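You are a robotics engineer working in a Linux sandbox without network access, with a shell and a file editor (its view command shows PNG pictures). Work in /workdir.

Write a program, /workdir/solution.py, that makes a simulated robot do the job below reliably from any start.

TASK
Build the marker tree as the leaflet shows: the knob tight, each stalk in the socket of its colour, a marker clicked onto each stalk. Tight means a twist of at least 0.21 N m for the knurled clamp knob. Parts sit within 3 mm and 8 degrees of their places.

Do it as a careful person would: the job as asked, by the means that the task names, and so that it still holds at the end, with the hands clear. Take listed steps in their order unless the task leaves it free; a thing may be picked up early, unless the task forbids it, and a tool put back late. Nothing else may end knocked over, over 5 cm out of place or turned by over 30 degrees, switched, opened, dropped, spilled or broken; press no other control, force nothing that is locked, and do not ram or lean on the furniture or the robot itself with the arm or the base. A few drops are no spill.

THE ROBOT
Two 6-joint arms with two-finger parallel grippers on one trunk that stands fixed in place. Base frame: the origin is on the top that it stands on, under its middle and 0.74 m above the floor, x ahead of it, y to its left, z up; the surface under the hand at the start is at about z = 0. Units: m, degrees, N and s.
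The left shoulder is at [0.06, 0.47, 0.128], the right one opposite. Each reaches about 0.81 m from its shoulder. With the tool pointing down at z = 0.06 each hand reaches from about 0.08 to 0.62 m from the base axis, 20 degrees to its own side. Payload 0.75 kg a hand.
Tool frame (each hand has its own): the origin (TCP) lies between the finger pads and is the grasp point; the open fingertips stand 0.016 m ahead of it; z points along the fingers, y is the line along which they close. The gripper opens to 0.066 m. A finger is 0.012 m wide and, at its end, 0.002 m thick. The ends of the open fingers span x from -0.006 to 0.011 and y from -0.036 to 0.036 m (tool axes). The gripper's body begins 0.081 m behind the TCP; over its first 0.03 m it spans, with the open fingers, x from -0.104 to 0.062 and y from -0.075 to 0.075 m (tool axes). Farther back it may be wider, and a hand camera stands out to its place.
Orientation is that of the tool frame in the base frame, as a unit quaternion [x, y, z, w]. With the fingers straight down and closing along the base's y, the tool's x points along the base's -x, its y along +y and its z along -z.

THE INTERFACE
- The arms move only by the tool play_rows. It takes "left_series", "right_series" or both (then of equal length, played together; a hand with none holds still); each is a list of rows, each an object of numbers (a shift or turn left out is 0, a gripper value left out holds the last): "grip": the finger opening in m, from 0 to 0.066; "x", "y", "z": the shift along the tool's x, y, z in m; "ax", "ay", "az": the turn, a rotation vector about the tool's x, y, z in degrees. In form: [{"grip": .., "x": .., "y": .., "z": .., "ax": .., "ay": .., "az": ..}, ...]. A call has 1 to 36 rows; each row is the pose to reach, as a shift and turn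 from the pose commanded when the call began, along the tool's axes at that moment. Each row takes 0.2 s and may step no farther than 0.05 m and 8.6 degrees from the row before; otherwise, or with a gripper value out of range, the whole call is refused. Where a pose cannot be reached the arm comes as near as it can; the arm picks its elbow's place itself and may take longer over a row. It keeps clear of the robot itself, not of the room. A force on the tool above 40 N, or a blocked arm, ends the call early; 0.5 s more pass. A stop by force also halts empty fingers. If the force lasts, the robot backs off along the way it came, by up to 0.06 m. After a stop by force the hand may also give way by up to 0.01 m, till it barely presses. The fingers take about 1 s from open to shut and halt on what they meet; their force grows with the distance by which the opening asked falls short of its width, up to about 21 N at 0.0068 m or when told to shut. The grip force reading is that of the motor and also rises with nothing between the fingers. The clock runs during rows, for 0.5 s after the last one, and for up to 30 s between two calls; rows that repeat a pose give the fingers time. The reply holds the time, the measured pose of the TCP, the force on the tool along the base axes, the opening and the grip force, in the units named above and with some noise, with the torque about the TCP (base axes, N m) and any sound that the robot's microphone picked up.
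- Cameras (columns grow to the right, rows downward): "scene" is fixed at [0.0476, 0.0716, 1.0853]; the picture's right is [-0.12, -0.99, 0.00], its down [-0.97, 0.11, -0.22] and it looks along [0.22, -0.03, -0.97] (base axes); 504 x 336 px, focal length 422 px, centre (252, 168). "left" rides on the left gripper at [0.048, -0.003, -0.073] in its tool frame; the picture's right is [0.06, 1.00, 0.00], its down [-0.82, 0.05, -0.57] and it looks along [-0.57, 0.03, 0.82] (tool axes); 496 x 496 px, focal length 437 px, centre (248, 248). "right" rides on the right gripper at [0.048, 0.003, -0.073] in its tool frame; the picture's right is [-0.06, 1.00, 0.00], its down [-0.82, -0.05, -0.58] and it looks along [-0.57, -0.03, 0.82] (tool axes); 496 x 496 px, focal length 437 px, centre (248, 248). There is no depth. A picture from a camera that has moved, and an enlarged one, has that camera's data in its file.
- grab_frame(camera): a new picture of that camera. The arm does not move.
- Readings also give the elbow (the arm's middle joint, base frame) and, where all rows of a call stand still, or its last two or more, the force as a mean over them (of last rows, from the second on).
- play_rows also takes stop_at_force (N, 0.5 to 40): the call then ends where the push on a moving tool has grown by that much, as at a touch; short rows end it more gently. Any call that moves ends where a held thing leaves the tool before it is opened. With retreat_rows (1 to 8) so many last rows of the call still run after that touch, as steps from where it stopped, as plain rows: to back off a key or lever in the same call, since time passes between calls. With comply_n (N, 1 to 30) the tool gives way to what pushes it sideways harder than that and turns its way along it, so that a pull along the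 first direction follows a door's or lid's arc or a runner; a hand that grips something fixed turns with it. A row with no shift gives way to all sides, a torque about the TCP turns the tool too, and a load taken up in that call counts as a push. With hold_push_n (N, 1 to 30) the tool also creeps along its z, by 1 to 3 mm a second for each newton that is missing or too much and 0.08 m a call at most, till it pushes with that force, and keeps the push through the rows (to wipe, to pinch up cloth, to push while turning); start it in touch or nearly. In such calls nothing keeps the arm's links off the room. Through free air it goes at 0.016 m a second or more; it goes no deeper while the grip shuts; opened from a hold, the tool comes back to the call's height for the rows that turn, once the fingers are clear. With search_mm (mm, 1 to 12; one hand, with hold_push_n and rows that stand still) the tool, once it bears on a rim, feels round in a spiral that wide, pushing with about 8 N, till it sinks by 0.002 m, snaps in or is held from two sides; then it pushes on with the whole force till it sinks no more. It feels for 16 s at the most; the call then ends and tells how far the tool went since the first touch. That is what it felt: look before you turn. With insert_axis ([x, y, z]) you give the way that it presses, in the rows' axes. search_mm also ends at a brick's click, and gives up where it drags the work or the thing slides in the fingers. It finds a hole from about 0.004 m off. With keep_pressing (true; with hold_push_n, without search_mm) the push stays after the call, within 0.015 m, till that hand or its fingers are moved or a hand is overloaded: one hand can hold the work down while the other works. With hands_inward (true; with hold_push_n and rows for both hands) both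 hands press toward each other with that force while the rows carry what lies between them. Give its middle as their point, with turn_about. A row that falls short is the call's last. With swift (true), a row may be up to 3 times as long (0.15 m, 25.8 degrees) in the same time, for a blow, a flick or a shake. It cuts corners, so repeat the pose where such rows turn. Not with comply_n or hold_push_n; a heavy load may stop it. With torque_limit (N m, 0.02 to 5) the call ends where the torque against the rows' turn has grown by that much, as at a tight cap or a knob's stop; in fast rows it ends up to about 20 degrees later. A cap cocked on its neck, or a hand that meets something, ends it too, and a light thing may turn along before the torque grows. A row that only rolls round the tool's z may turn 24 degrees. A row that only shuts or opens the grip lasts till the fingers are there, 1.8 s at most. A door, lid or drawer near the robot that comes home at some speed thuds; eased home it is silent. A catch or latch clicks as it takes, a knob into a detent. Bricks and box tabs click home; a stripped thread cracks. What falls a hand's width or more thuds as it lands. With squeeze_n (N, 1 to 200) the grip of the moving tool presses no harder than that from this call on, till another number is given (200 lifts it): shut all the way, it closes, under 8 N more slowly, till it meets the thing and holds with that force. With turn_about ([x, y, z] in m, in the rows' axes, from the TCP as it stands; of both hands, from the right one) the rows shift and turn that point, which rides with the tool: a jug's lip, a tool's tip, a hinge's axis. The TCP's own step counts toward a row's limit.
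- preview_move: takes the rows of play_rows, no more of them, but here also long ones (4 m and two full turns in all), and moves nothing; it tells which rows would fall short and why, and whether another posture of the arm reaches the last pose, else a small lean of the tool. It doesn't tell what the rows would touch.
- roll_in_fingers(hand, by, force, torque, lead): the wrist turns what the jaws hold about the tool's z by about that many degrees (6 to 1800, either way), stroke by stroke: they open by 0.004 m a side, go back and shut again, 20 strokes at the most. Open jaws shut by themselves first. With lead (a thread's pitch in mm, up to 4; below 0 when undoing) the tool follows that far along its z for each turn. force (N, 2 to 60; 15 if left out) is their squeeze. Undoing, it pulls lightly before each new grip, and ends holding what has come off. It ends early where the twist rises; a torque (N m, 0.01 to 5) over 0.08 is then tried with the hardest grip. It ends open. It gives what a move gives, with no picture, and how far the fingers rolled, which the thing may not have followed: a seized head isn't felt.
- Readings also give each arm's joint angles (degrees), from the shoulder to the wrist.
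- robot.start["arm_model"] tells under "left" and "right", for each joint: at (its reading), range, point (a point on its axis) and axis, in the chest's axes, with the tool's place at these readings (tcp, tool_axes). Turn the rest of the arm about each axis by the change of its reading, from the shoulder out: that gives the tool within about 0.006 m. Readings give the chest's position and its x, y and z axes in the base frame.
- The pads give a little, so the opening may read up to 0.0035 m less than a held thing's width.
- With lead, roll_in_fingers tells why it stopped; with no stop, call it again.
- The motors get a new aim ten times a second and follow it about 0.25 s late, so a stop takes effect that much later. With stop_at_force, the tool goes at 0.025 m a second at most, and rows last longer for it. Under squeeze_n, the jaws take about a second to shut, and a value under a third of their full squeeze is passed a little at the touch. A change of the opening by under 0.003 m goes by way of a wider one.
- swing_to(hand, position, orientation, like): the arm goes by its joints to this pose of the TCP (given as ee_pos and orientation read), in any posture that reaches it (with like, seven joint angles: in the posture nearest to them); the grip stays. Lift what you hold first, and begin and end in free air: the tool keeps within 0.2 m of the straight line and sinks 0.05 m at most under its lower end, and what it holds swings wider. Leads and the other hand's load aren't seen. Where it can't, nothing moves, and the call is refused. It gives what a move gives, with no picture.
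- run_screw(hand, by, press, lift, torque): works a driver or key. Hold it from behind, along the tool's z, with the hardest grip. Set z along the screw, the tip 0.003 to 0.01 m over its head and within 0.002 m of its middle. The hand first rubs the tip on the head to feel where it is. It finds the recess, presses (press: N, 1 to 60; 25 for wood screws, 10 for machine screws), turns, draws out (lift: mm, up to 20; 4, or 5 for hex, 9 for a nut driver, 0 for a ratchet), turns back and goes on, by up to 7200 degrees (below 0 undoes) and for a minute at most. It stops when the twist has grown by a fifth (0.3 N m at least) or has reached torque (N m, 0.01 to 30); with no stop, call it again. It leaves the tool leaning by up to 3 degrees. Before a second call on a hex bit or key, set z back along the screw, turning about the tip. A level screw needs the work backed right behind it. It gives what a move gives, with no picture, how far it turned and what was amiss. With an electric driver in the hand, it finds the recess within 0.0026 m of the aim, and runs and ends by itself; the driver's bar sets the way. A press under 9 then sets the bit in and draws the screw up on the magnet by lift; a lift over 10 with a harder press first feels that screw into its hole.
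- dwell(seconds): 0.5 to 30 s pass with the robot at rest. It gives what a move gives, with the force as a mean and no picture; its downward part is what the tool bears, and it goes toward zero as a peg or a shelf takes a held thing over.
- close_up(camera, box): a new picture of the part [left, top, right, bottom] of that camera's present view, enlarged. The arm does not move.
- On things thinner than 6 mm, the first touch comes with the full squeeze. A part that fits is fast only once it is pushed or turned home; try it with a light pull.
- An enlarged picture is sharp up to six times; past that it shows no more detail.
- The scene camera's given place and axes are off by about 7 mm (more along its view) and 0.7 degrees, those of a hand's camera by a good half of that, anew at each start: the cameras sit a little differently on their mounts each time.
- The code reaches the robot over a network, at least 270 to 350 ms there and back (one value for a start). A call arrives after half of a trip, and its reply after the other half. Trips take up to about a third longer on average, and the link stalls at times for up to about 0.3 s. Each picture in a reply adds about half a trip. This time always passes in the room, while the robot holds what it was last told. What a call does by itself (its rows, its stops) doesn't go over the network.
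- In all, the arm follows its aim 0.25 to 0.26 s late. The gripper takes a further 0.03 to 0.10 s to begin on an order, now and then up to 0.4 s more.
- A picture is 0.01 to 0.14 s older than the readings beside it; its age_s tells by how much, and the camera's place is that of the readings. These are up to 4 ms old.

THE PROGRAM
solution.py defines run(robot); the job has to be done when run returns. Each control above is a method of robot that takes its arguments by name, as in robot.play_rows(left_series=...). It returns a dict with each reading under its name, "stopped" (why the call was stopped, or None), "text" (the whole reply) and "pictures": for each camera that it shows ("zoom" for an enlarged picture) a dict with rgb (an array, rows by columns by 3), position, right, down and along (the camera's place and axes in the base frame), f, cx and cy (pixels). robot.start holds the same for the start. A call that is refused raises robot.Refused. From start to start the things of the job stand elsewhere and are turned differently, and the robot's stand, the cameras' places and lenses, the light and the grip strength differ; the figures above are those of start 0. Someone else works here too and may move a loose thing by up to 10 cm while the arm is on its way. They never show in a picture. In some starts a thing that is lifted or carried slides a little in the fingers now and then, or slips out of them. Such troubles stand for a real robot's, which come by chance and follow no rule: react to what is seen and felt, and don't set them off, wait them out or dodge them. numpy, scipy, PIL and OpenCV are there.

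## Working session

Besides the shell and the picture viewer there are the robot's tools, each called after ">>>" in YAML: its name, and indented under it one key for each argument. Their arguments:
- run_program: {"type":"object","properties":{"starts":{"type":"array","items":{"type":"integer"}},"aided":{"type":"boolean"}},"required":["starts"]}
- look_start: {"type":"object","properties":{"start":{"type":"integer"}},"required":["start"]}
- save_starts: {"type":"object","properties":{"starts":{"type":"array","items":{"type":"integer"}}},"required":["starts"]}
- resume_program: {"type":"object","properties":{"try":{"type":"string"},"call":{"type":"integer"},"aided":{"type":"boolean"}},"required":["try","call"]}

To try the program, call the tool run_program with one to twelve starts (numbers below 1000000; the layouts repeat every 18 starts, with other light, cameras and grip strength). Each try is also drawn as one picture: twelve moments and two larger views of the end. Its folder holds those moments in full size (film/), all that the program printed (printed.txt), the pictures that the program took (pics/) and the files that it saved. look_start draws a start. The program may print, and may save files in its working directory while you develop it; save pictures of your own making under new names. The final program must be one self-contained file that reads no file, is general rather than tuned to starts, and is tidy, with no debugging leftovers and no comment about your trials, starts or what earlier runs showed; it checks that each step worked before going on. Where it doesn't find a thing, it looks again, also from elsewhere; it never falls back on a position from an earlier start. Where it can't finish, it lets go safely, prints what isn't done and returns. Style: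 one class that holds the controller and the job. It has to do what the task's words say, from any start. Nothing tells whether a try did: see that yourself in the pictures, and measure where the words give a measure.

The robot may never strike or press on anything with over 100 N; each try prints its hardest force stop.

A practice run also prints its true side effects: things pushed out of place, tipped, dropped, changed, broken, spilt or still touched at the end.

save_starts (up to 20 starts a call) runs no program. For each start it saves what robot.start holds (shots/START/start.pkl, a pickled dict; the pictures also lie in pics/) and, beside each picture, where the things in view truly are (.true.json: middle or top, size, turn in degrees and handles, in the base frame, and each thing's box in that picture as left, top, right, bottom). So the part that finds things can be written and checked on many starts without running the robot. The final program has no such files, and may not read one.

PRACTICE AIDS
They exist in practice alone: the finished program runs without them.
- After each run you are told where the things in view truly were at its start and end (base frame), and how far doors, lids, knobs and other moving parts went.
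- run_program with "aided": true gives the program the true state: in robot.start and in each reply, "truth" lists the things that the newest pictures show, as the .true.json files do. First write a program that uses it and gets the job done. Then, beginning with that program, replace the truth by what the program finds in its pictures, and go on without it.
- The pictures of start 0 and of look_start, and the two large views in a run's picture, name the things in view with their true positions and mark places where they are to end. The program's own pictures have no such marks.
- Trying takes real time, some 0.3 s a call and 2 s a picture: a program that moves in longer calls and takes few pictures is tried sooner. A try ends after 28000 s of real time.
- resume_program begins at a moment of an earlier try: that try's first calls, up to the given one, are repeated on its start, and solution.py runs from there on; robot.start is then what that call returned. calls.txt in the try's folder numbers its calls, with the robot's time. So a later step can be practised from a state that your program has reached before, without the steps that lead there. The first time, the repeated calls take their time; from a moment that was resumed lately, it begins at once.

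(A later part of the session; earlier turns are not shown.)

```bash
cd /workdir; cat src/p1.py
```

```text
"""Builds the marker tree: cross, washer and knob onto the foot, then the stalks and the markers.

Every part has a small model of rods, boxes and balls. The edges of these models are fitted to the
pictures, and one Kalman filter keeps the places of the parts together with the errors of the arms
and cameras. Lengths are in mm and angles in degrees; poses are 4 x 4 matrices.
"""
import copy
import itertools
from collections import Counter
from contextlib import contextmanager
from types import SimpleNamespace

import cv2
import numpy as np
from numpy.linalg import inv, norm
from scipy.spatial import ConvexHull
from scipy.spatial.transform import Rotation

X, Y, Z = np.eye(3)


# ---------------------------------------------------------------------------------------- poses

def shift(x=0.0, y=0.0, z=0.0):
    pose = np.eye(4)
    pose[:3, 3] = x, y, z
    return pose


def turn(axis, degrees):
    x, y, z = axis
    skew = np.array([[0, -z, y], [z, 0, -x], [-y, x, 0]])
    angle = np.radians(degrees)
    pose = np.eye(4)
    pose[:3, :3] += np.sin(angle) * skew + (1 - np.cos(angle)) * skew @ skew
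    return pose


def pose_of(motion):
    """The pose for a shift and a rotation vector."""
    angle = norm(motion[3:])
    return shift(*motion[:3]) @ turn(motion[3:] / max(angle, 1e-12), angle)


def between(start, end):
    """The shift and rotation vector from one pose to another, along the axes of the first."""
    change = inv(start) @ end
    return np.r_[change[:3, 3], Rotation.from_matrix(change[:3, :3]).as_rotvec(degrees=True)]


def rows_between(start, poses):
    """The rows that lead through these poses; a turn that passes half a circle is counted on."""
    rows, last = [], np.zeros(3)
    for pose in poses:
        motion = between(start, pose)
        last = min((motion[3:], motion[3:] - 360 * unit(motion[3:])), key=lambda way: norm(way - last))
        rows.append(dict(zip(("x", "y", "z", "ax", "ay", "az"), np.r_[motion[:3] / 1000, last].round(6).tolist())))
    return rows


def apart(start, end, point=(0, 0, 0)):
    """The shift of a point and the rotation vector from one pose to another, along the base's axes."""
    return np.r_[carry(end, point) - carry(start, point), start[:3, :3] @ between(start, end)[3:]]


def carry(pose, points):
    return np.asarray(points) @ pose[:3, :3].T + pose[:3, 3]


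def unit(vectors):
    return vectors / (norm(vectors, axis=-1, keepdims=True) + 1e-9)


def angle_between(first, second):
    return np.degrees(np.arccos(np.clip(first @ second, -1, 1)))


def twists(axes, points):
    """Columns of (speed at the origin, spin) for one degree about each axis through its point."""
    spins = np.radians(axes)
    return np.hstack([np.cross(points, spins), spins]).T


def point_speeds(columns, point):
    return columns[:3] + np.cross(columns[3:].T, point).T


# --------------------------------------------------------------------------------------- solids

COLOURS = {
    "table": (1, 1, 1), "paper": (1.05, 1.05, 1.05), "panel": (1.06, 1.06, 1.06),
    "black": (0.28, 0.28, 0.28), "hole": (0.16, 0.16, 0.16), "slate": (0.42, 0.43, 0.46),
    "metal": (0.75, 0.75, 0.75), "steel": (0.6, 0.6, 0.6), "grey": (0.92, 0.93, 0.95), "wood": (0.54, 0.41, 0.34),
    "red": (0.77, 0.34, 0.33), "yellow": (1, 0.86, 0.4), "green": (0.35, 0.6, 0.41),
    "blue": (0.34, 0.47, 0.78),
}


def tones(rgb):
    """Brightness, red against green and yellow against blue, of colours relative to the table."""
    mix = np.array([[1 / 3, 0.8, 0.4], [1 / 3, -0.8, 0.4], [1 / 3, 0, -0.8]], np.float32)
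    return np.sqrt(np.asarray(rgb, np.float32) + 0.02) @ mix


def wedge(corners, colour="black"):
    """A convex solid between two four-sided faces."""
    corners = np.array(corners, float)
    planes = np.unique(ConvexHull(corners).equations.round(6), axis=0)
    return SimpleNamespace(corners=corners, planes=planes, radius=0, tone=tones(COLOURS[colour]))


def box(x0, x1, y0, y1, z0, z1, colour="black"):
    plan = ((x0, y0), (x1, y0), (x1, y1), (x0, y1))
    return wedge([(x, y, z) for z in (z0, z1) for x, y in plan], colour)


def rod(radius, z0, z1, colour, x=0, y=0):
    solid = box(x - radius, x + radius, y - radius, y + radius, z0, z1, colour)
    solid.planes = np.array([[0, 0, -1, z0], [0, 0, 1, -z1]], float)
    solid.radius, solid.centre, solid.round = radius, solid.corners.mean(0), X + Y
    return solid


def ball(radius, z, colour):
    solid = rod(radius, z - radius, z + radius, colour)
    solid.round = X + Y + Z
    return solid


def hole(radius, z, x=0, y=0):
    return rod(radius, z - 0.01, z + 0.01, "hole", x, y)


def gap(solid, points):
    """How far each point lies outside the solid, at the least."""
    gaps = (solid.planes[:, :3] @ points.T + solid.planes[:, 3:]).max(0)
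    if solid.radius:
        gaps = np.maximum(gaps, norm((points - solid.centre) * solid.round, axis=1) - solid.radius)
    return gaps


def skin(solid):
    """Points spread over the surface of the solid."""
    low, high = solid.corners.min(0), solid.corners.max(0)
    spacing = np.clip((high - low).max() / 20, 3, 14)
    grid = [np.linspace(a, b, 2 * int((b - a) / spacing / 2 + 0.5) + 1) for a, b in zip(low, high)]
    points = np.stack(np.meshgrid(*grid), -1).reshape(-1, 3)
    return points[abs(gap(solid, points)) < spacing / 2]


def pierce(solid, eye, rays):
    """How far each ray goes until it enters the solid, and the normal there."""
    slopes = rays @ solid.planes[:, :3].T + 1e-12
    crossings = -(solid.planes[:, :3] @ eye + solid.planes[:, 3]) / slopes
    entries = np.where(slopes < 0, crossings, -np.inf)
    near, far = entries.max(1), np.where(slopes > 0, crossings, np.inf).min(1)
    normals = solid.planes[entries.argmax(1), :3]
    if solid.radius:
        start, ways = (eye - solid.centre) * solid.round, rays * solid.round
        a, b = (ways ** 2).sum(1) + 1e-12, ways @ start
        root = np.sqrt(np.maximum(b * b - a * (start @ start - solid.radius ** 2), 0))
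        entry = (-b - root) / a
        normals = np.where((entry > near)[:, None], unit(start + ways * entry[:, None]), normals)
        near, far = np.maximum(near, entry), np.minimum(far, (root - b) / a)
    return np.where((near > 0) & (near < far), near, np.inf), normals


def rims(solid, eye, spacing):
    """Rows of (point, direction) along every line of the solid that may show as an edge."""
    def line(start, end):
        count = int(norm(end - start) / spacing)
        share = (np.arange(count)[:, None] + 0.5) / max(count, 1)
        return np.hstack([start + (end - start) * share, np.tile(unit(end - start), (count, 1))])

    def circle(centre, radius, first, second):
        angles = np.linspace(0, 2 * np.pi, int(6.3 * radius / spacing) + 4, endpoint=False)[:, None]
        cos, sin = np.cos(angles), np.sin(angles)
        return np.hstack([centre + radius * (first * cos + second * sin), second * cos - first * sin])

    if not solid.radius:
        pairs = [(i + k, (i + 1) % 4 + k) for k in (0, 4) for i in range(4)] + [(i, i + 4) for i in range(4)]
        return np.vstack([line(solid.corners[i], solid.corners[j]) for i, j in pairs])
    away = (eye - solid.centre) * solid.round
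    cos = min(solid.radius / (norm(away) + 1e-9), 1)
    middle = solid.centre + unit(away) * solid.radius * cos
    width, across = solid.radius * np.sqrt(1 - cos ** 2), unit(np.cross(away + 1e-6 * X, Z))
    if solid.round[2]:
        return circle(middle, width, across, unit(np.cross(away, across)))
    half = Z * np.ptp(solid.corners[:, 2]) / 2
    parts = [circle(solid.centre + half, solid.radius, X, Y)]
    if half[2] > 0.1:
        parts.append(circle(solid.centre - half, solid.radius, X, Y))
        parts += [line(foot - half, foot + half) for foot in (middle + across * width, middle - across * width)]
    return np.vstack(parts)


# ------------------------------------------------------------------------------------ the parts

SOCKETS = {"red": (85, 0), "yellow": (0, -52), "blue": (-72, 0), "green": (0, 60)}
RACK_HOLES = {"red": (26, 33), "yellow": (-26, 33), "blue": (78, 33), "green": (-78, 33)}
STALK_LENGTHS = {"red": 68.5, "yellow": 88.5, "blue": 108.5, "green": 128.5}
MARKERS = ("first marker", "second marker", "third marker", "fourth marker")
POST_TOP, BOSS_TOP, STUD_TOP, THREAD_PITCH = 49.5, 58, 76, 1.25
HUB_TOP, SOCKET_TOP, WASHER_TOP, KNOB_TOP = 10, 22, 9, 16
PEG_LENGTH, TIP_LENGTH, BALL_CENTRE, RACK_FLOOR = 16.5, 7, 20.3, 6

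MODELS = {
    "foot": [rod(60, 0, 16, "slate"), rod(14, 16, POST_TOP, "metal"),
             box(-6, 6, -6, 6, POST_TOP, BOSS_TOP, "metal"), rod(3.9, BOSS_TOP, STUD_TOP, "metal")],
    "cross": [box(6.3, 16, -16, 16, 0, HUB_TOP), box(-16, -6.3, -16, 16, 0, HUB_TOP),
              box(-7, 7, 6.3, 16, 0, HUB_TOP), box(-7, 7, -16, -6.3, 0, HUB_TOP),
              box(15, 85, -8.9, 8.9, 0, HUB_TOP), box(-72, -15, -8.9, 8.9, 0, HUB_TOP),
              box(-8.9, 8.9, 15, 60, 0, HUB_TOP), box(-8.9, 8.9, -52, -15, 0, HUB_TOP)]
    + [solid for colour, (x, y) in SOCKETS.items() for solid in (
        rod(11, 0, 4, "black", x, y), rod(11, 4, SOCKET_TOP, colour, x, y),
        hole(4.3, SOCKET_TOP, x, y))],
    "washer": [rod(14, 0, WASHER_TOP, "metal"), hole(4.4, WASHER_TOP)],
    "knob": [rod(11, 0, 4, "black"), rod(14.7, 4, KNOB_TOP, "black"), hole(4.2, KNOB_TOP)],
    "rack": [box(-102, 102, -50, 50, 0, 6, "wood"), box(-102, 102, 15, 50, 6, 20, "wood")],
    "leaflet": [box(-210, 210, 0, 302, -1, 0, "paper"), rod(34, 0, 0.15, "slate", 147, 62)]
    + [box(x, x + 101, y, y + 131.5, 0, 0.1, "panel" if (i + j) % 2 else "table")
       for i, x in enumerate((-202, -101, 0, 101)) for j, y in enumerate((7, 138.5))],
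    **{colour: [rod(3.95, 0.7, 16.8, "steel"), rod(7.5, 16.8, 45.7, colour),
                rod(3.92, 46.3, length - TIP_LENGTH, "black"), rod(2.45, length - TIP_LENGTH, length - 0.9, "steel")]
       for colour, length in STALK_LENGTHS.items()},
    **{name: [rod(6.7, 0, 12, "black"), ball(12.5, BALL_CENTRE, "grey")] for name in MARKERS},
}
SKINS = {name: np.vstack([skin(solid) for solid in solids]) for name, solids in MODELS.items()}


# ------------------------------------------------------------------------------------- the arms

SIDES = {"left": 1, "right": -1}
FULL_OPENING, CAMERA_PLACE = 66, (48, 0, -73)
LOWEST, HIGHEST = np.array([[-170, -100, 6, -170, 0, -170], [170, 67, 174, 170, 122, 170]])
STIFFNESS = np.radians([43, 265, 227, 10, 37, 10.4])  # N m for each degree that a joint trails
SAG, SAG_PER_NM = np.array([0.04, 0.05, 0.3, 0, 0.12, 0]), np.array([0, 0.17, 0.03, 2.9, 0.7, 0])
FRICTION, FRICTION_PER_NM = np.array([0.28, 0.13, 0.52, 0.12, 0.16, 0.33]), np.array([0, 0.105, 0, 0, 0, 0])
PARKED, READY = np.array([[-30.0, -28, 105, 0, 100, 0], [35, -35, 95, 0, 105, 0]])
FIXTURES = np.vstack([skin(solid) for solid in [rod(50, 0, 95, "black")] + [
    solid for y in (470, -470) for solid in (rod(98, 0, 14, "black", 60, y), rod(62, 0, 140, "black", 60, y),
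                                             box(-130, 0, y - 50, y + 50, 0, 65))]])
HAND_BODY = [box(-20, 20, -76, 76, -100, -70), box(20, 62, -14, 14, -100, -70),
             box(-70, -20, -30, 30, -140, -90), box(-128, -70, -30, 30, -140, -90),
             box(-45, 25, -35, 35, -215, -100)]
FOREARM = [box(-25, 25, -35, 35, -200, 100)]


def fingers(opening):
    """The fingertips as the hand's camera sees them."""
    corners = ((7.65, 0, 16), (-2.35, 0, 16), (-2.35, 1.65, 16), (7.65, 1.65, 16),
               (23.4, 7.6, -62), (-30, 7.6, -62), (-30, 35.6, -62), (23.4, 35.6, -62))
    return [wedge([(x, sign * (opening / 2 + y), z) for x, y, z in corners]) for sign in (-1, 1)]


def finger_room(opening):
    """The room that the whole fingers take up."""
    sections = ((17, -3, 8, 2), (-2, -7, 11, 12), (-45, -30, 32, 27), (-70, -30, 32, 27))
    faces = [np.array([(x0, 0, z), (x1, 0, z), (x1, y, z), (x0, y, z)]) + Y * opening / 2 for z, x0, x1, y in sections]
    return [wedge(np.vstack(pair) * (1, sign, 1)) for pair in zip(faces, faces[1:]) for sign in (-1, 1)]


def camera_mount(side):
    return shift(*CAMERA_PLACE) @ shift(y=-3 * SIDES[side]) @ turn(Z, -90 - 3.45 * SIDES[side]) @ turn(X, 35.08) @ turn(Z, 180)


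def linkage(side, joints):
    """The poses of the six links and the TCP, and the twists of the joints."""
    roll = -SIDES[side] * Z
    axes = (roll, Y, Y, roll, Y, roll)
    offsets = ((60, 470 * SIDES[side], 128), (0, 0, 0), (60, 0, 300), (0, 0, 200), (0, 0, 100), (0, 0, 105))
    poses = [np.eye(4)]
    for axis, offset, angle in zip(axes, offsets, joints):
        poses.append(poses[-1] @ shift(*offset) @ turn(axis, angle))
    links = np.array(poses[1:])
    columns = twists(np.einsum("nij,nj->ni", links[:, :3, :3], axes), links[:, :3, 3])
    return SimpleNamespace(links=links, tool=links[5] @ shift(z=95), twists=columns)


def joints_for(side, pose):
    """The joint angles for a pose of the TCP, elbow up; None beyond the arm's length."""
    sign = SIDES[side]
    x, y, z = carry(pose, (0, 0, -200)) - (60, 470 * sign, 128)
    upper, lean = np.hypot(60, 300), np.arctan2(60, 300)
    cos = (x * x + y * y + z * z - upper ** 2 - 300 ** 2) / (600 * upper)
    if abs(cos) > 1:
        return None
    bend, waist = np.arccos(cos), np.arctan2(y, x)
    shoulder = np.arctan2(np.hypot(x, y), z) - lean - np.arctan2(300 * np.sin(bend), upper + 300 * cos)
    wrist = turn(Y, -np.degrees(shoulder + bend + lean)) @ turn(Z, -np.degrees(waist)) @ pose
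    return np.degrees([-sign * waist, shoulder, bend + lean, -sign * np.arctan2(wrist[1, 2], wrist[0, 2]),
                       np.arccos(np.clip(wrist[2, 2], -1, 1)), -sign * np.arctan2(wrist[2, 1], -wrist[2, 0])])


def other_side(side):
    return "right" if side == "left" else "left"


def reach_of(side, joints):
    chain = linkage(side, joints)
    return max(norm(chain.tool[:2, 3] - chain.links[0, :2, 3]), 150)


def limb_points(chain, last):
    """Points along the arm from the shoulder to one of its links."""
    corners = [chain.links[1, :3, 3], carry(chain.links[1], 300 * Z), *chain.links[2:last + 1, :3, 3]]
    return np.vstack([np.linspace(start, end, int(norm(end - start) / 20) + 2) for start, end in zip(corners, corners[1:])])


def motions(chain, point):
    """The shift of a point and the turn of the hand for one degree of each joint."""
    return np.vstack([point_speeds(chain.twists, point), np.degrees(chain.twists[3:])])


def torques(chain, point, force):
    """The joint torques (N m) that a force (N) at a point gives."""
    return np.degrees(force @ point_speeds(chain.twists, point)) / 1000


def weight_torques(chain):
    masses = ((1, (30, 0, 150), 0.8), (2, (0, 0, 120), 0.32), (3, (0, 0, 50), 0.41),
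              (4, (0, 0, 52), 0.12), (5, (0, 0, -5), 0.55))
    return sum(torques(chain, carry(chain.links[link], centre), -9.81 * mass * Z) * (np.arange(6) <= link)
               for link, centre, mass in masses)


def pointing_down(heading, tilt=0):
    """The tool's attitude, leaning by tilt towards the heading, with its camera behind it."""
    return turn(Z, heading) @ turn(Y, 180 - tilt)


# ------------------------------------------------------------------------------------- pictures

def prepare(rgb, focal, centre, camera):
    """A picture with its colours relative to the table, and their gradients."""
    smooth = cv2.GaussianBlur(rgb.astype(np.float32), (0, 0), 0.8)
    pixels = smooth[::3, ::3].reshape(-1, 3)
    light = pixels.mean(1)
    bright = (light >= 0.62 * np.percentile(light, 98)) & (np.ptp(pixels, axis=1) < 0.3 * light + 1)
    white = np.median(pixels[bright] if bright.any() else pixels, axis=0) + 1
    tone = tones(smooth / white)
    slope = np.dstack([cv2.Sobel(tone, cv2.CV_32F, dx, 1 - dx, scale=1 / 8) for dx in (1, 0)])
    strength = norm(slope, axis=2, keepdims=True)
    grain = float(np.percentile(strength, 40))
    soft = slope / (strength + 3 * grain + 0.004)
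    across, down = soft[..., :3], soft[..., 3:]
    field = np.dstack([soft, (across ** 2 - down ** 2).sum(2), 2 * (across * down).sum(2)])
    return SimpleNamespace(rgb=rgb, focal=focal, centre=np.array(centre, float), camera=camera, tone=tone,
                           slope=slope, grain=grain, field=cv2.GaussianBlur(field, (0, 0), 1.0),
                           size=np.array(rgb.shape[1::-1]))


def given_pose(picture):
    pose = shift(*np.multiply(picture["position"], 1000))
    pose[:3, :3] = Rotation.from_matrix(np.c_[picture["right"], picture["down"], picture["along"]]).as_matrix()
    return pose


def sample(image, pixels):
    flat = (pixels.reshape(-1, 2) - 0.5).astype(np.float32)
    column, row = np.clip(flat, 0, np.array(image.shape[1::-1]) - 1.001).T
    i, j = row.astype(int), column.astype(int)
    down, right = (row - i)[:, None], (column - j)[:, None]
    values = ((image[i, j] * (1 - right) + image[i, j + 1] * right) * (1 - down)
              + (image[i + 1, j] * (1 - right) + image[i + 1, j + 1] * right) * down)
    return values.reshape(*pixels.shape[:-1], image.shape[2])


def in_picture(view, pixels, border=2):
    return ((pixels > border) & (pixels < view.size - border)).all(-1)


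def project(view, eye, points):
    local = carry(inv(eye), points)
    return view.centre + view.focal * local[..., :2] / np.maximum(local[..., 2:], 1)


def sight_lines(view, eye, pixels):
    return unit(np.c_[(pixels - view.centre) / view.focal, np.ones(len(pixels))]) @ eye[:3, :3].T


def cast(bodies, origin, rays):
    """What each ray meets first among the bodies, given as name: (pose, solids), and the table."""
    depth = np.where(rays[:, 2] < -0.02, origin[2] / np.maximum(-rays[:, 2], 0.02), 1e5)
    hits = SimpleNamespace(depth=depth, owner=np.full(len(rays), "table", object), normal=np.tile(Z, (len(rays), 1)),
                           tone=np.tile(tones(COLOURS["table"]), (len(rays), 1)))
    for name, (pose, solids) in bodies.items():
        eye, ways = carry(inv(pose), origin), rays @ pose[:3, :3]
        corners = np.vstack([solid.corners for solid in solids])
        middle = corners.mean(0)
        near = np.flatnonzero(norm(np.cross(ways, middle - eye), axis=1) < norm(corners - middle, axis=1).max())
        for solid in solids if len(near) else ():
            distance, normals = pierce(solid, eye, ways[near])
            first = distance < hits.depth[near]
            chosen = near[first]
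            hits.depth[chosen], hits.normal[chosen] = distance[first], normals[first] @ pose[:3, :3].T
            hits.owner[chosen], hits.tone[chosen] = name, solid.tone
    return hits


def outline(view, eye, bodies, name):
    """The edges of a body that should show, each with its step in tone where that is certain."""
    pose, solids = bodies[name]
    origin = eye[:3, 3]
    local = carry(inv(pose), origin)
    extent = norm(np.ptp(np.vstack([solid.corners for solid in solids]), axis=0))
    lines = np.vstack([rims(solid, local, max(2.5 * norm(local) / view.focal, extent / 130)) for solid in solids])
    lines = lines[in_picture(view, project(view, eye, carry(pose, lines[:, :3])))]
    points = carry(pose, lines[:, :3])
    pixels = project(view, eye, points)
    normals = unit(project(view, eye, carry(pose, lines[:, :3] + 0.05 * lines[:, 3:])) - pixels)[:, ::-1] * (1, -1)
    one, other = (cast(bodies, origin, sight_lines(view, eye, pixels + 0.7 * side * normals)) for side in (1, -1))
    contrast = one.tone - other.tone
    sure = norm(contrast, axis=1) > 0.15
    bounding = norm(contrast, axis=1) > 0
    crease = ((one.normal * other.normal).sum(1) < 0.8) & (one.owner == other.owner)
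    keep = (((one.owner == name) | (other.owner == name)) & (bounding | crease)
            & (np.minimum(one.depth, other.depth) > norm(points - origin, axis=1) - 6))
    for side in SIDES:
        keep &= sure if name == side else (one.owner != side) & (other.owner != side)
    inner = [(hits, side, keep & (hits.owner == name)) for hits, side in ((one, 2.5), (other, -2.5))]
    return SimpleNamespace(points=lines[keep, :3], pixels=pixels[keep], normals=normals[keep], sure=sure[keep],
                           bounding=bounding[keep], contrast=(unit(contrast) * sure[:, None])[keep],
                           patches=np.vstack([(pixels + side * normals)[own] for _, side, own in inner]),
                           tones=np.vstack([hits.tone[own] for hits, _, own in inner]))


def likeness(view, edges, offset=0):
    """1 if the picture has the body's colours just inside its edges, less if not."""
    miss = sample(view.tone, edges.patches + offset) - edges.tones
    return min(1, np.mean((abs(miss[:, 0]) < 0.27) & (norm(miss[:, 1:], axis=1) < 0.13)) / 0.75)


def find_edges(view, edges, pixels, reach):
    """How far the picture's edge lies from each pixel along its normal, and whether there is one."""
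    offsets = np.arange(-reach - 0.5, reach + 0.6, 0.5)
    spots = pixels[:, None] + edges.normals[:, None] * offsets[:, None]
    tangents = edges.normals[:, None, ::-1] * (1, -1)
    slope = np.mean([sample(view.slope, spots + along * tangents) for along in (-2, 0, 2)], axis=0)
    right, down = edges.normals.T[:, :, None, None]
    across, along = slope[..., :3] * right + slope[..., 3:] * down, slope[..., :3] * down - slope[..., 3:] * right
    strength = np.where(edges.sure[:, None], (across * edges.contrast[:, None]).sum(2), norm(across, axis=2))
    before, middle, after = strength[:, :-2], strength[:, 1:-1], strength[:, 2:]
    peaks = ((middle >= before) & (middle > after) & (middle > 1.2 * view.grain + 0.002)
             & (norm(along, axis=2)[:, 1:-1] < 0.6 * middle) & in_picture(view, spots[:, 1:-1]))
    merit = peaks * np.sqrt(abs(middle)) * np.exp(-(offsets[1:-1] / reach) ** 2)
    best = np.arange(len(pixels)), merit.argmax(1)
    bend = np.minimum(before[best] - 2 * middle[best] + after[best], -1e-9)
    return offsets[1:-1][best[1]] + np.clip(0.25 * (before[best] - after[best]) / bend, -0.5, 0.5), peaks.any(1)


def best_shifts(view, edges, radius, count=1):
    """The shifts within a radius, in pixels, that lay the edges best on the picture: (score, shift)."""
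    chosen = np.flatnonzero(edges.bounding)
    chosen = chosen[::len(chosen) // 150 + 1]
    radius = int(radius) + 1
    right, down = edges.normals[chosen].T[:, :, None]
    unsure = ~edges.sure[chosen, None]
    kernels = np.hstack([edges.contrast[chosen] * right, edges.contrast[chosen] * down,
                         (right ** 2 - down ** 2) * unsure, 2 * right * down * unsure]).astype(np.float32)
    scores = np.zeros((2 * radius + 1, 2 * radius + 1), np.float32)
    for (column, row), kernel in zip(edges.pixels[chosen].astype(int), kernels):
        top, left = max(row - radius, 0), max(column - radius, 0)
        window = view.field[top:row + radius + 1, left:column + radius + 1] @ kernel
        top, left = top - row + radius, left - column + radius
        scores[top:top + window.shape[0], left:left + window.shape[1]] += window
    peaks = np.argwhere(scores == cv2.dilate(scores, np.ones((7, 7), np.uint8)))
    values = scores[tuple(peaks.T)] / max(len(chosen), 1)
    return [(values[i], peaks[i, ::-1] - radius) for i in np.argsort(-values)[:count]]


def colour_spots(view, colour):
    """The middles of the patches of one of the four colours, in pixels."""
    wanted = tones(COLOURS[colour])
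    chroma = view.tone[..., 1:] / view.tone[..., :1]
    strength = norm(chroma, axis=2)
    mask = (strength > 0.55 * norm(wanted[1:]) / wanted[0]) & (chroma @ unit(wanted[1:]) > 0.94 * strength)
    mask = cv2.morphologyEx(mask.astype(np.uint8), cv2.MORPH_OPEN, np.ones((3, 3), np.uint8))
    _, _, stats, middles = cv2.connectedComponentsWithStats(mask)
    largest = 1 + np.argsort(-stats[1:, cv2.CC_STAT_AREA])[:10]
    return middles[largest[stats[largest, cv2.CC_STAT_AREA] >= 12]] + 0.5
```

```bash
cd /workdir; cat src/p2.py
```

```text
# -------------------------------------------------------------------------------------- the job

WORK_AREA = np.array([[-120, -600], [760, 600]])
ON_TABLE, LEANING, FALLEN = (30, 30, 0.3, 0.1, 0.1, 8), (30, 30, 10, 1, 1, 5), (30, 30, 2, 5, 5, 8)
SEATED, PLAY, MISLAID = (0.4, 0.4, 0.4, 0.6, 0.6, 1.5), (0, 0, 0, 1, 1, 0), (8, 8, 0.5, 0.5, 0.5, 5)
UPRIGHT_CENTRES = {"foot": 16, "washer": 7, "knob": 12, "leaflet": 0, **dict.fromkeys(MARKERS, BALL_CENTRE),
                   **dict.fromkeys(SOCKETS, 32)}
GRIPS = {"cross": SimpleNamespace(width=17.8, height=5.5, pad=(2.5, 11)),
         "washer": SimpleNamespace(width=28, height=5, pad=(2.5, 12)),
         "knob": SimpleNamespace(width=29.4, height=10, pad=(0, 9)),
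         **dict.fromkeys(SOCKETS, SimpleNamespace(width=15, height=36, pad=(2.5, 6))),
         **dict.fromkeys(MARKERS, SimpleNamespace(width=25, height=BALL_CENTRE, pad=(2.5, 7)))}
PARTS = ("foot", "cross", *SOCKETS, "knob", "washer", *MARKERS)
SEARCH_ORDER = ("leaflet", "foot", "cross", "rack", *PARTS[2:])
SWEEP = ((260, 90), (260, 290), (80, 130), (440, 90), (440, 330), (-40, 220), (580, 450))
FINGERTIP = np.array([(-3, 0, 17), (8, 0, 17)])
RETRY_SHIFTS = ((0, 0, 0), (0, 0, 0), (1.3, 0, 2), (-1.3, 0, -2), (0, 1.3, 3), (0, -1.3, -3))
TRIES, HOVER = 14, 55
LEAST_SUPPORT = 0.5
FIRM_TWIST, LEAST_TWIST = 0.3, 0.24


def mounting(title, parts, parent, seat, entry, push=7, clear=None):
    """A step of the leaflet. Over its seat, the part hangs free above clear and has to fit from entry down."""
    return SimpleNamespace(title=title, parts=parts, parent=parent, seat=seat, entry=entry, push=push, clear=clear or entry)


CROSS_STEP = mounting("the cross on the foot", ("cross",), "foot", shift(z=POST_TOP), 9, clear=27)
WASHER_STEP = mounting("the washer on the stud", ("washer",), "cross", shift(z=HUB_TOP), 17)
KNOB_STEP = mounting("the knob on the stud", ("knob",), "cross", shift(z=HUB_TOP + WASHER_TOP), 8)
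TIGHT_STEP = SimpleNamespace(title="the knob tight", parts=())
STALK_STEPS = [mounting(f"the {colour} stalk in its socket", (colour,), "cross", shift(x, y, SOCKET_TOP - PEG_LENGTH),
                        PEG_LENGTH) for colour, (x, y) in SOCKETS.items()]
MARKER_STEPS = [mounting(f"a marker on the {colour} stalk", MARKERS, colour, shift(z=length - TIP_LENGTH), TIP_LENGTH, 14)
                for colour, length in STALK_LENGTHS.items()]
STEPS = [CROSS_STEP, WASHER_STEP, KNOB_STEP, TIGHT_STEP, *STALK_STEPS, *MARKER_STEPS]


def label(name):
    return f"the {name} stalk" if name in SOCKETS else "the " + name


def spun(pose, pitch=15):
    return [pose @ turn(Z, angle) for angle in range(0, 360, pitch)]


def resting_poses(name, propped=False):
    """The ways in which a part may rest, about the point by which it is found; propped, with one end on something."""
    if name == "leaflet":
        return [turn(Z, heading) @ turn(X, 60.3) for heading in range(-105, -74, 3)]
    poses = [shift(z=RACK_FLOOR if name in SOCKETS else 0)]
    if name in MARKERS:
        poses += [pose @ turn(Y, 73.5) @ shift(z=-BALL_CENTRE) for pose in spun(shift(z=12.5), 20)]
    if name in SOCKETS:
        peg_up = 90 + np.degrees(np.arcsin(13.5 / (STALK_LENGTHS[name] - 32)))
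        for height, pitch in ((7.5, 90), (13, 74), (16, peg_up))[:3 if propped else 1]:
            poses += [pose @ turn(Y, pitch) @ shift(z=-32) for pose in spun(shift(z=height), 6)]
    return poses


def camera_frame(camera):
    return camera + " camera" if camera in SIDES else camera


def cheapest(entries):
    return min(entries, key=lambda entry: entry[0], default=(np.inf, None))


def opening_for(name):
    return GRIPS[name].width + (30 if name == "cross" else 20)


def grips_along(name, pose, upright):
    """Poses of the TCP whose fingers close square to the part's axis."""
    grip, standing = GRIPS[name], pose[2, 2] > 0.7
    tilts = (0, 15, 25, 35, 45, -15, -25) if standing else (35, 45, 55, 65, 75, 90, 105, 120, -35, *range(-45, -121, -15))
    for tilt in (0,) if upright else tilts:
        tool = pointing_down(0, tilt) @ shift(-grip.pad[0], 0, -grip.pad[1])
        if name == "cross":
            for arm, back in itertools.product(range(0, 360, 90), (0, 180)):
                yield abs(tilt) / 15 + 2 * bool(back), [turn(Z, arm) @ shift(28, 0, grip.height) @ turn(Z, back) @ tool]
        else:
            level = np.degrees(np.arctan2(pose[2, 1], pose[2, 0]))
            spins = range(0, 360, 15) if standing else (level, level + 180)
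            cost = abs(tilt - 15 * (name in MARKERS)) / 15 + (tilt < 0)
            yield cost, [shift(z=grip.height) @ turn(Z, spin) @ tool for spin in spins]


def grips_round_ball(name, pose):
    """Poses of the TCP on the ball of a lying marker, from any side that leaves its neck free."""
    pad = GRIPS[name].pad
    for heading, tilt in itertools.product(range(0, 360, 30), (0, 20, 40)):
        tool = inv(pose) @ shift(*carry(pose, BALL_CENTRE * Z)) @ pointing_down(heading, tilt) @ shift(-pad[0], 0, -pad[1])
        if abs(tool[2, 1]) < 0.6 and tool[2, 2] < 0.5:
            yield 1 + angle_between(-tool[:3, 2], Z) / 15, [tool]


def grip_choices(name, pose, upright):
    """Lists of poses of the TCP on a part, each list with its cost; within a list the part goes to its goal alike."""
    def off_the_ground(tool):
        lowest = carry(pose @ tool, FINGERTIP)[:, 2].min() - min(pose[2, 3], carry(pose, SKINS[name])[:, 2].min())
        return inv(pose) @ shift(z=max(1.2 - lowest, 0)) @ pose @ tool

    def shows_neck(tool):
        return angle_between(unit(carry(tool, CAMERA_PLACE) - BALL_CENTRE * Z), Z) > 27

    choices = list(grips_along(name, pose, upright))
    if name in MARKERS and pose[2, 2] < 0.7:
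        choices += grips_round_ball(name, pose)
    return sorted(((cost, [off_the_ground(tool) for tool in tools]) for cost, tools in choices
                   if name not in MARKERS or shows_neck(tools[0])), key=lambda entry: entry[0])


class Failed(Exception):
    pass


class MarkerTreeJob:
    def __init__(self, robot):
        self.robot = robot
        self.reply = robot.start
        names = [side + what for side in SIDES for what in (" offsets", " sag", "", " camera")] + ["scene", *MODELS]
        self.slots = {name: slice(6 * i, 6 * i + 6) for i, name in enumerate(names)}
        self.belief = SimpleNamespace(frames={}, errors=np.zeros(6 * len(names)), cov=np.zeros((6 * len(names),) * 2))
        self.arms = {side: SimpleNamespace(aim=None, heading=0, lag=np.zeros((2, 6)), seen_at=np.zeros(6),
                                           camera_offsets=[], held=None, fingers_seen=False) for side in SIDES}
        self.seats = {colour: ("rack", shift(x, y, RACK_FLOOR)) for colour, (x, y) in RACK_HOLES.items()}
        self.last_seen, self.fallen, self.mirages, self.jams = {}, set(), [], []
        self.table_view = self.turn_costs = None
        self.caught = self.tight = False
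        self.read(robot.start)
        for side in SIDES:
            self.doubt(side + " offsets", np.diag([1.2, 1.5, 1.5, 2.5, 2.5, 3.5]) ** 2)
            self.doubt(side + " sag", np.diag([0, 0.15, 0.15, 0.7, 0.7, 0]) ** 2)
            self.belief.frames[side] = SimpleNamespace(parent=None, local=np.eye(4))
            self.anchor(side + " camera", self.place(side) @ camera_mount(side), (3, 3, 5.5, 0.4, 0.4, 0.4), side)
        self.lenses = {camera: SimpleNamespace(focal=picture["f"], centre=np.array([picture["cx"], picture["cy"]]),
                                               size=np.array(picture["rgb"].shape[1::-1]))
                       for camera, picture in robot.start["pictures"].items()}
        self.anchor("scene", given_pose(robot.start["pictures"]["scene"]), (8, 8, 10, 0.7, 0.7, 0.7))

    # ----------------------------------------------------------------- what is believed to be where

    def read(self, reply):
        """Takes over the readings; the TCP's position is read more finely than the joints and refines them."""
        self.reply = reply
        for side, arm in self.arms.items():
            joints = np.delete(reply[side + "_joint angles"], 2)
            chain = linkage(side, joints)
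            tip = chain.tool[:3, 3]
            slopes = point_speeds(chain.twists, tip)
            miss = np.multiply(reply[side + "_ee_pos"], 1000) - tip
            arm.joints = joints + slopes.T @ np.linalg.solve(slopes @ slopes.T + 6 * np.eye(3), miss)
            arm.opening = 1000 * reply[side + "_gripper_width"]

    def read_camera(self, side, picture):
        """A picture's place tells whether the joints have crept on since they were read."""
        arm = self.arms[side]
        chain = linkage(side, arm.joints)
        eye, weights = chain.tool @ camera_mount(side), np.array([1, 1, 1, 3, 3, 3])
        arm.camera_offsets.append(apart(eye, given_pose(picture)))
        crept = (arm.camera_offsets[-1] - np.median(arm.camera_offsets, axis=0)) * weights
        slopes = motions(chain, eye[:3, 3]) * weights[:, None]
        arm.joints = arm.joints + np.linalg.solve(slopes.T @ slopes + np.eye(6), slopes.T @ crept)

    def joint_errors(self, side, joints):
        offsets, sag = (self.belief.errors[self.slots[side + what]] for what in (" offsets", " sag"))
        return offsets + sag * weight_torques(linkage(side, joints))

    def true_chain(self, side, joints):
        return linkage(side, joints + self.joint_errors(side, joints))

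    def place(self, name):
        if name is None:
            return np.eye(4)
        frame = self.belief.frames[name]
        if name in SIDES:
            return self.true_chain(name, self.arms[name].joints).tool @ frame.local
        return self.place(frame.parent) @ frame.local

    def known(self, name):
        return name in self.belief.frames

    def root(self, name):
        parent = self.belief.frames[name].parent
        return self.root(parent) if parent in MODELS else name

    def is_held(self, name):
        return any(arm.held == name for arm in self.arms.values())

    def is_loose(self, name):
        return name in GRIPS and self.belief.frames[name].parent is None

    def seated_on(self, parent):
        return [name for name, (holder, _) in self.seats.items() if holder == parent]

    @staticmethod
    def freedoms(pose):
        axes = pose[:3, :3]
        return np.hstack([np.vstack([axes, 0 * axes]), twists(axes.T, pose[:3, 3])])

    def sway(self, name):
        """The twist of a frame for each number that the filter estimates."""
        parent = self.belief.frames[name].parent
        columns = self.sway(parent) if parent else np.zeros((6, len(self.belief.errors)))
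        columns[:, self.slots[name]] = self.freedoms(self.place(name))
        if name in SIDES:
            chain = self.true_chain(name, self.arms[name].joints)
            columns[:, self.slots[name + " offsets"]] = chain.twists
            columns[:, self.slots[name + " sag"]] = chain.twists * weight_torques(chain)
        return columns

    def doubt(self, name, covariance):
        slot, cov = self.slots[name], self.belief.cov
        cov[slot], cov[:, slot] = 0, 0
        cov[slot, slot] = covariance

    def anchor(self, name, pose, spread, parent=None, about=None):
        """Starts a new belief: a pose that rides on a parent, uncertain by spread along the axes of about."""
        self.belief.frames[name] = SimpleNamespace(parent=parent, local=inv(self.place(parent)) @ pose)
        self.doubt(name, 0)
        self.unsettle(name, spread, about)

    def unsettle(self, name, spread, about=None):
        """Allows for a body having moved by about so much along the axes of about, or of the base."""
        pose, slot = self.place(name), self.slots[name]
        about = shift(*pose[:3, 3]) if about is None else about
        root = np.linalg.solve(self.freedoms(pose), self.freedoms(about)) * spread
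        self.belief.cov[slot, slot] += root @ root.T

    def spin(self, name, angle):
        """Turns a belief about its own axis, and takes that angle as certain."""
        slot, cov = self.slots[name], self.belief.cov
        back = np.kron(np.eye(2), turn(Z, -angle)[:3, :3]) * (1, 1, 1, 1, 1, 0)
        self.belief.frames[name].local = self.belief.frames[name].local @ turn(Z, angle)
        cov[slot] = back @ cov[slot]
        cov[:, slot] = cov[:, slot] @ back.T

    def fill(self, parent):
        """Believes what is seated on a body to be there."""
        for name in self.seated_on(parent):
            self.anchor(name, self.place(parent) @ self.seats[name][1], SEATED, parent)
            self.fill(name)

    def forget(self, name):
        for child in [other for other, frame in self.belief.frames.items() if frame.parent == name]:
            self.forget(child)
        self.last_seen[name] = self.place(name)[:3, 3]
        del self.belief.frames[name]

    @contextmanager
    def imagining(self):
        kept = self.belief, self.seats
        self.belief, self.seats = copy.deepcopy(kept)
        try:
            yield
        finally:
            self.belief, self.seats = kept

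    def correct(self, change):
        self.belief.errors += change
        for name, frame in self.belief.frames.items():
            frame.local = frame.local @ pose_of(change[self.slots[name]])

    def loosen(self, side):
        """What the joint errors leave unexplained fades and renews itself as the arm moves."""
        arm, slot, cov = self.arms[side], self.slots[side], self.belief.cov
        kept = np.exp(-norm(arm.joints - arm.seen_at) / 80 - 0.02)
        arm.seen_at = arm.joints
        frame = self.belief.frames[side]
        frame.local = pose_of(kept * between(np.eye(4), frame.local))
        cov[slot] *= kept
        cov[:, slot] *= kept
        cov[slot, slot] += (1 - kept ** 2) * np.diag([0.7, 0.7, 0.7, 0.15, 0.15, 0.15]) ** 2

    def bodies(self, view):
        bodies = {name: (self.place(name), solids) for name, solids in MODELS.items() if self.known(name)}
        side = self.belief.frames[view.camera].parent
        if side:
            bodies[side] = self.place(side), fingers(self.arms[side].opening)
        return bodies

    # --------------------------------------------------------------------------------------- seeing

    def edges(self, view, name):
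        return outline(view, self.place(view.camera), self.bodies(view), name)

    def edge_slopes(self, view, name, edges):
        """The pixels of the edges, and how fast each moves along its normal with each estimated number."""
        eye, points = self.place(view.camera), carry(self.place(name), edges.points)
        pixels, depth = project(view, eye, points), carry(inv(eye), points)[:, 2:]
        inward = -((pixels - view.centre) * edges.normals).sum(1)
        gradients = (np.c_[view.focal * edges.normals, inward] / depth) @ eye[:3, :3].T
        return pixels, np.hstack([gradients, np.cross(points, gradients)]) @ (self.sway(name) - self.sway(view.camera))

    def pixels_per_mm(self, view, name):
        return view.focal / norm(self.place(name)[:3, 3] - self.place(view.camera)[:3, 3])

    def fit(self, view, name, edges, offset, reach):
        """Draws the edges onto the picture's, beginning with a shift; returns how unlikely that correction was."""
        cov, total = self.belief.cov, np.zeros(len(self.belief.errors))
        blur = 0.3 ** 2 + (0.15 * self.pixels_per_mm(view, name)) ** 2
        for stage, width in enumerate((0, reach, reach, (reach + 2) / 2, 2.5, 2)):
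            if stage in (1, 3, 5):
                edges = self.edges(view, name)
            pixels, slopes = self.edge_slopes(view, name, edges)
            misses, found = find_edges(view, edges, pixels, width) if stage else (edges.normals @ offset, True)
            worth = found * np.where(edges.bounding, 1, 0.4) / blur / max(1, len(pixels) / 30)
            change = np.zeros_like(total)
            for tolerance in (width, width / 2, width / 4) if stage else (1e3,):
                weighted = slopes.T * (worth / (1 + ((misses - slopes @ change) / tolerance) ** 2))
                information = weighted @ slopes
                gain = inv(np.eye(len(cov)) + information @ cov)
                pull = gain @ (weighted @ misses + information @ total)
                change = cov @ pull - total
            self.correct(change)
            total += change
        self.belief.cov = (cov @ gain + gain.T @ cov) / 2
        return pull @ total

    def support(self, view, name):
        """The share of a body's edges, and of its colours, that the picture bears out."""
        edges = self.edges(view, name)
        if edges.bounding.sum() < 12:
            return 0
        misses, found = find_edges(view, edges, edges.pixels, 3)
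        close = found & (abs(misses) < np.clip((3 if name == "leaflet" else 0.5) * self.pixels_per_mm(view, name), 1, 3))
        share = np.average(close, weights=edges.bounding * (1.0 + edges.sure))
        return share if self.is_held(name) else share * likeness(view, edges)

    def see(self, view, name):
        """Fits a body near its believed place: True if it is there, False if not, None if it is out of sight."""
        edges = self.edges(view, name)
        if edges.bounding.sum() < 14:
            return None
        _, slopes = self.edge_slopes(view, name, edges)
        spread = np.sqrt(((slopes @ self.belief.cov) * slopes).sum(1).max())
        reach = np.clip(min(2 * spread, 0.06 * np.ptp(edges.pixels, axis=0).max()), 2.5, 30)
        before = self.belief
        best = (0.8 if name in SIDES else LEAST_SUPPORT, before)
        for offset in [offset for _, offset in best_shifts(view, edges, min(3 * spread + 2, 130), 2)] + [np.zeros(2)]:
            if best[1] is before or best[0] < 0.7:
                self.belief = copy.deepcopy(before)
                if self.fit(view, name, edges, offset, reach) < 45:
                    best = max(best, (self.support(view, name), self.belief), key=lambda entry: entry[0])
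        self.belief = best[1]
        return self.belief is not before

    def on_plane(self, view, pixels, height):
        eye = self.place(view.camera)
        rays = sight_lines(view, eye, np.reshape(pixels, (-1, 2)))
        return eye[:3, 3] + rays * (eye[2, 3] - height) / np.maximum(-rays[:, 2:], 0.05)

    def slide_to_fit(self, view, name, pose, radius, count=1):
        """Slides a guessed pose over the table to where its edges fit best: a list of (score, pose)."""
        eye = self.place(view.camera)
        edges = outline(view, eye, {name: (pose, MODELS[name])}, name)
        if edges.bounding.sum() < 14:
            return []
        middle = carry(pose, edges.points.mean(0))
        pixel = project(view, eye, middle)
        return [(score * likeness(view, edges, offset), shift(*self.on_plane(view, pixel + offset, middle[2])[0] - middle) @ pose)
                for score, offset in best_shifts(view, edges, radius, count)]

    def guesses_by_colour(self, view, name):
        """Poses of the cross or the rack from pairs of coloured patches."""
        layout, height = (SOCKETS, 19) if name == "cross" else (RACK_HOLES, 38)
        spots = {colour: self.on_plane(view, colour_spots(view, colour), height)[:, :2] @ (1, 1j) for colour in layout}
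        for first, second in itertools.combinations(layout, 2):
            start, end = complex(*layout[first]), complex(*layout[second])
            for one, other in itertools.product(spots[first], spots[second]):
                if abs(abs(other - one) - abs(end - start)) < 8 + 0.06 * abs(end - start):
                    heading = np.angle((other - one) / (end - start))
                    origin = (one + other - (start + end) * np.exp(1j * heading)) / 2
                    yield from self.slide_to_fit(view, name, shift(origin.real, origin.imag) @ turn(Z, np.degrees(heading)), 10)

    def grounded(self, view, pixel, height):
        """Where on the table, the rack or the foot a thing rests whose middle, so high, shows at this pixel."""
        floors = {name: (self.place(name), MODELS[name]) for name in ("foot", "rack") if self.known(name)}
        for level in (20, 16, RACK_FLOOR, 0):
            x, y, _ = self.on_plane(view, pixel, level + height)[0]
            if not level or abs(40 - cast(floors, np.array([x, y, 40]), -Z[None]).depth[0] - level) < 2:
                return x, y, level

    def guesses(self, view, name, nearby):
        """Likely poses of a body anywhere in a picture, or only where it is believed to show; the best first."""
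        def ranked(found, count):
            chosen = []
            for score, pose in sorted(found, key=lambda guess: -guess[0]):
                if (len(chosen) < count and all(norm(between(pose, other)) > 6 for _, other in chosen)
                        and self.is_free(view, name, pose)):
                    chosen.append((score, pose))
            return chosen

        if name in ("cross", "rack"):
            return ranked(self.guesses_by_colour(view, name), 4)
        rests, centre = resting_poses(name, name in self.fallen), (0, 0, UPRIGHT_CENTRES[name])
        if nearby is not None:
            pixels = [project(view, self.place(view.camera), carry(nearby, centre))]
        elif name in SOCKETS:
            pixels = colour_spots(view, name)
        else:
            tile = 200 if name == "leaflet" else 100
            grid = np.stack(np.meshgrid(*[np.arange(tile / 2, side, tile) for side in view.size]), -1)
            spots = [spot for spot in self.on_plane(view, grid, centre[2]) if (np.clip(spot[:2], *WORK_AREA) == spot[:2]).all()]
            rough = [guess for x, y, _ in spots for rest in (rests[1::2] if name == "leaflet" else rests[:1])
                     for guess in self.slide_to_fit(view, name, shift(x, y) @ rest, 0.6 * tile, 3)]
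            pixels = [project(view, self.place(view.camera), carry(pose, centre)) for _, pose in ranked(rough, 10)]
        fine = []
        for pixel in pixels:
            poses = [shift(*self.on_plane(view, pixel, carry(rests[0], centre)[2])[0, :2]) @ rest for rest in rests]
            if name in GRIPS:
                poses[name in SOCKETS:] = [shift(*self.grounded(view, pixel, carry(rest, centre)[2])) @ rest
                                           for rest in rests[name in SOCKETS:]]
            fine += ranked([guess for pose in poses for guess in self.slide_to_fit(view, name, pose, 20 if name == "leaflet" else 6)], 2)
        return ranked(fine, 8)

    def is_free(self, view, name, pose):
        """Whether a body could be at this pose: on the table, clear of the robot and of what is known."""
        points = carry(pose, SKINS[name][::7])
        middle = points.mean(0)
        if (np.clip(middle[:2], *WORK_AREA) != middle[:2]).any() or norm(middle[:2]) < 60:
            return False
        if any(norm(middle[:2] - (60, 470 * sign)) < 95 for sign in SIDES.values()):
            return False
        eye = self.place(view.camera)[:3, 3]
        others = {other: body for other, body in self.bodies(view).items() if other != name}
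        sunk = np.any([gap(solid, carry(inv(place), points)) < 0.5 for place, solids in others.values() for solid in solids]
                      + [np.zeros(len(points), bool)], axis=0)
        hits = cast(others, eye, unit(points - eye))
        taken = (hits.depth < norm(points - eye, axis=1) - 4) | np.isin(hits.owner, ("washer", "knob", *MARKERS))
        return taken.mean() < 0.6 and sunk.mean() < 0.3

    def turn_to_sockets(self, view):
        """Turns the believed foot so that the sockets of its cross lie on their colours."""
        spots = {colour: colour_spots(view, colour) for colour in SOCKETS}

        def miss(angle):
            cross = self.place("foot") @ turn(Z, angle) @ self.seats["cross"][1]
            pixels = project(view, self.place(view.camera), carry(cross, [(x, y, SOCKET_TOP) for x, y in SOCKETS.values()]))
            return sum(norm(spots[colour] - pixel, axis=1).min(initial=40) for colour, pixel in zip(SOCKETS, pixels))

        self.belief.frames["foot"].local = self.place("foot") @ turn(Z, min(range(360), key=miss))

    def find(self, view, name, needed=0.62, nearby=None):
        """Looks for a body in a picture, however it may rest, and keeps the pose that fits best."""
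        before, best = self.belief, (needed, self.belief)
        self.belief = empty = copy.deepcopy(before)
        if self.known(name):
            self.forget(name)
        for _, pose in self.guesses(view, name, nearby):
            self.belief = copy.deepcopy(empty)
            self.anchor(name, pose, LEANING if name == "leaflet" else FALLEN if name in self.fallen else ON_TABLE,
                        about=shift(*carry(pose, UPRIGHT_CENTRES.get(name, 0) * Z)))
            bodies = [name]
            if name == "foot" and "cross" in self.seats:
                self.turn_to_sockets(view)
                bodies.append("cross")
            self.fill(name)
            for body in bodies:
                self.fit(view, body, self.edges(view, body), np.zeros(2), 7 if name == "leaflet" or body != name else 4)
            doubt = (0.15 * sum(norm(self.place(name)[:2, 3] - spot[:2]) < 15 for spot in self.mirages)
                     + 0.06 * (name in MARKERS and name not in self.fallen and pose[2, 2] < 0.7))
            best = max(best, (min(self.support(view, body) for body in bodies) - doubt, self.belief), key=lambda entry: entry[0])
        self.belief = best[1]
        if self.belief is not before:
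            self.seats.pop(name, None)
            if name == "foot":
                self.turn_costs = None
        return self.belief is not before
```

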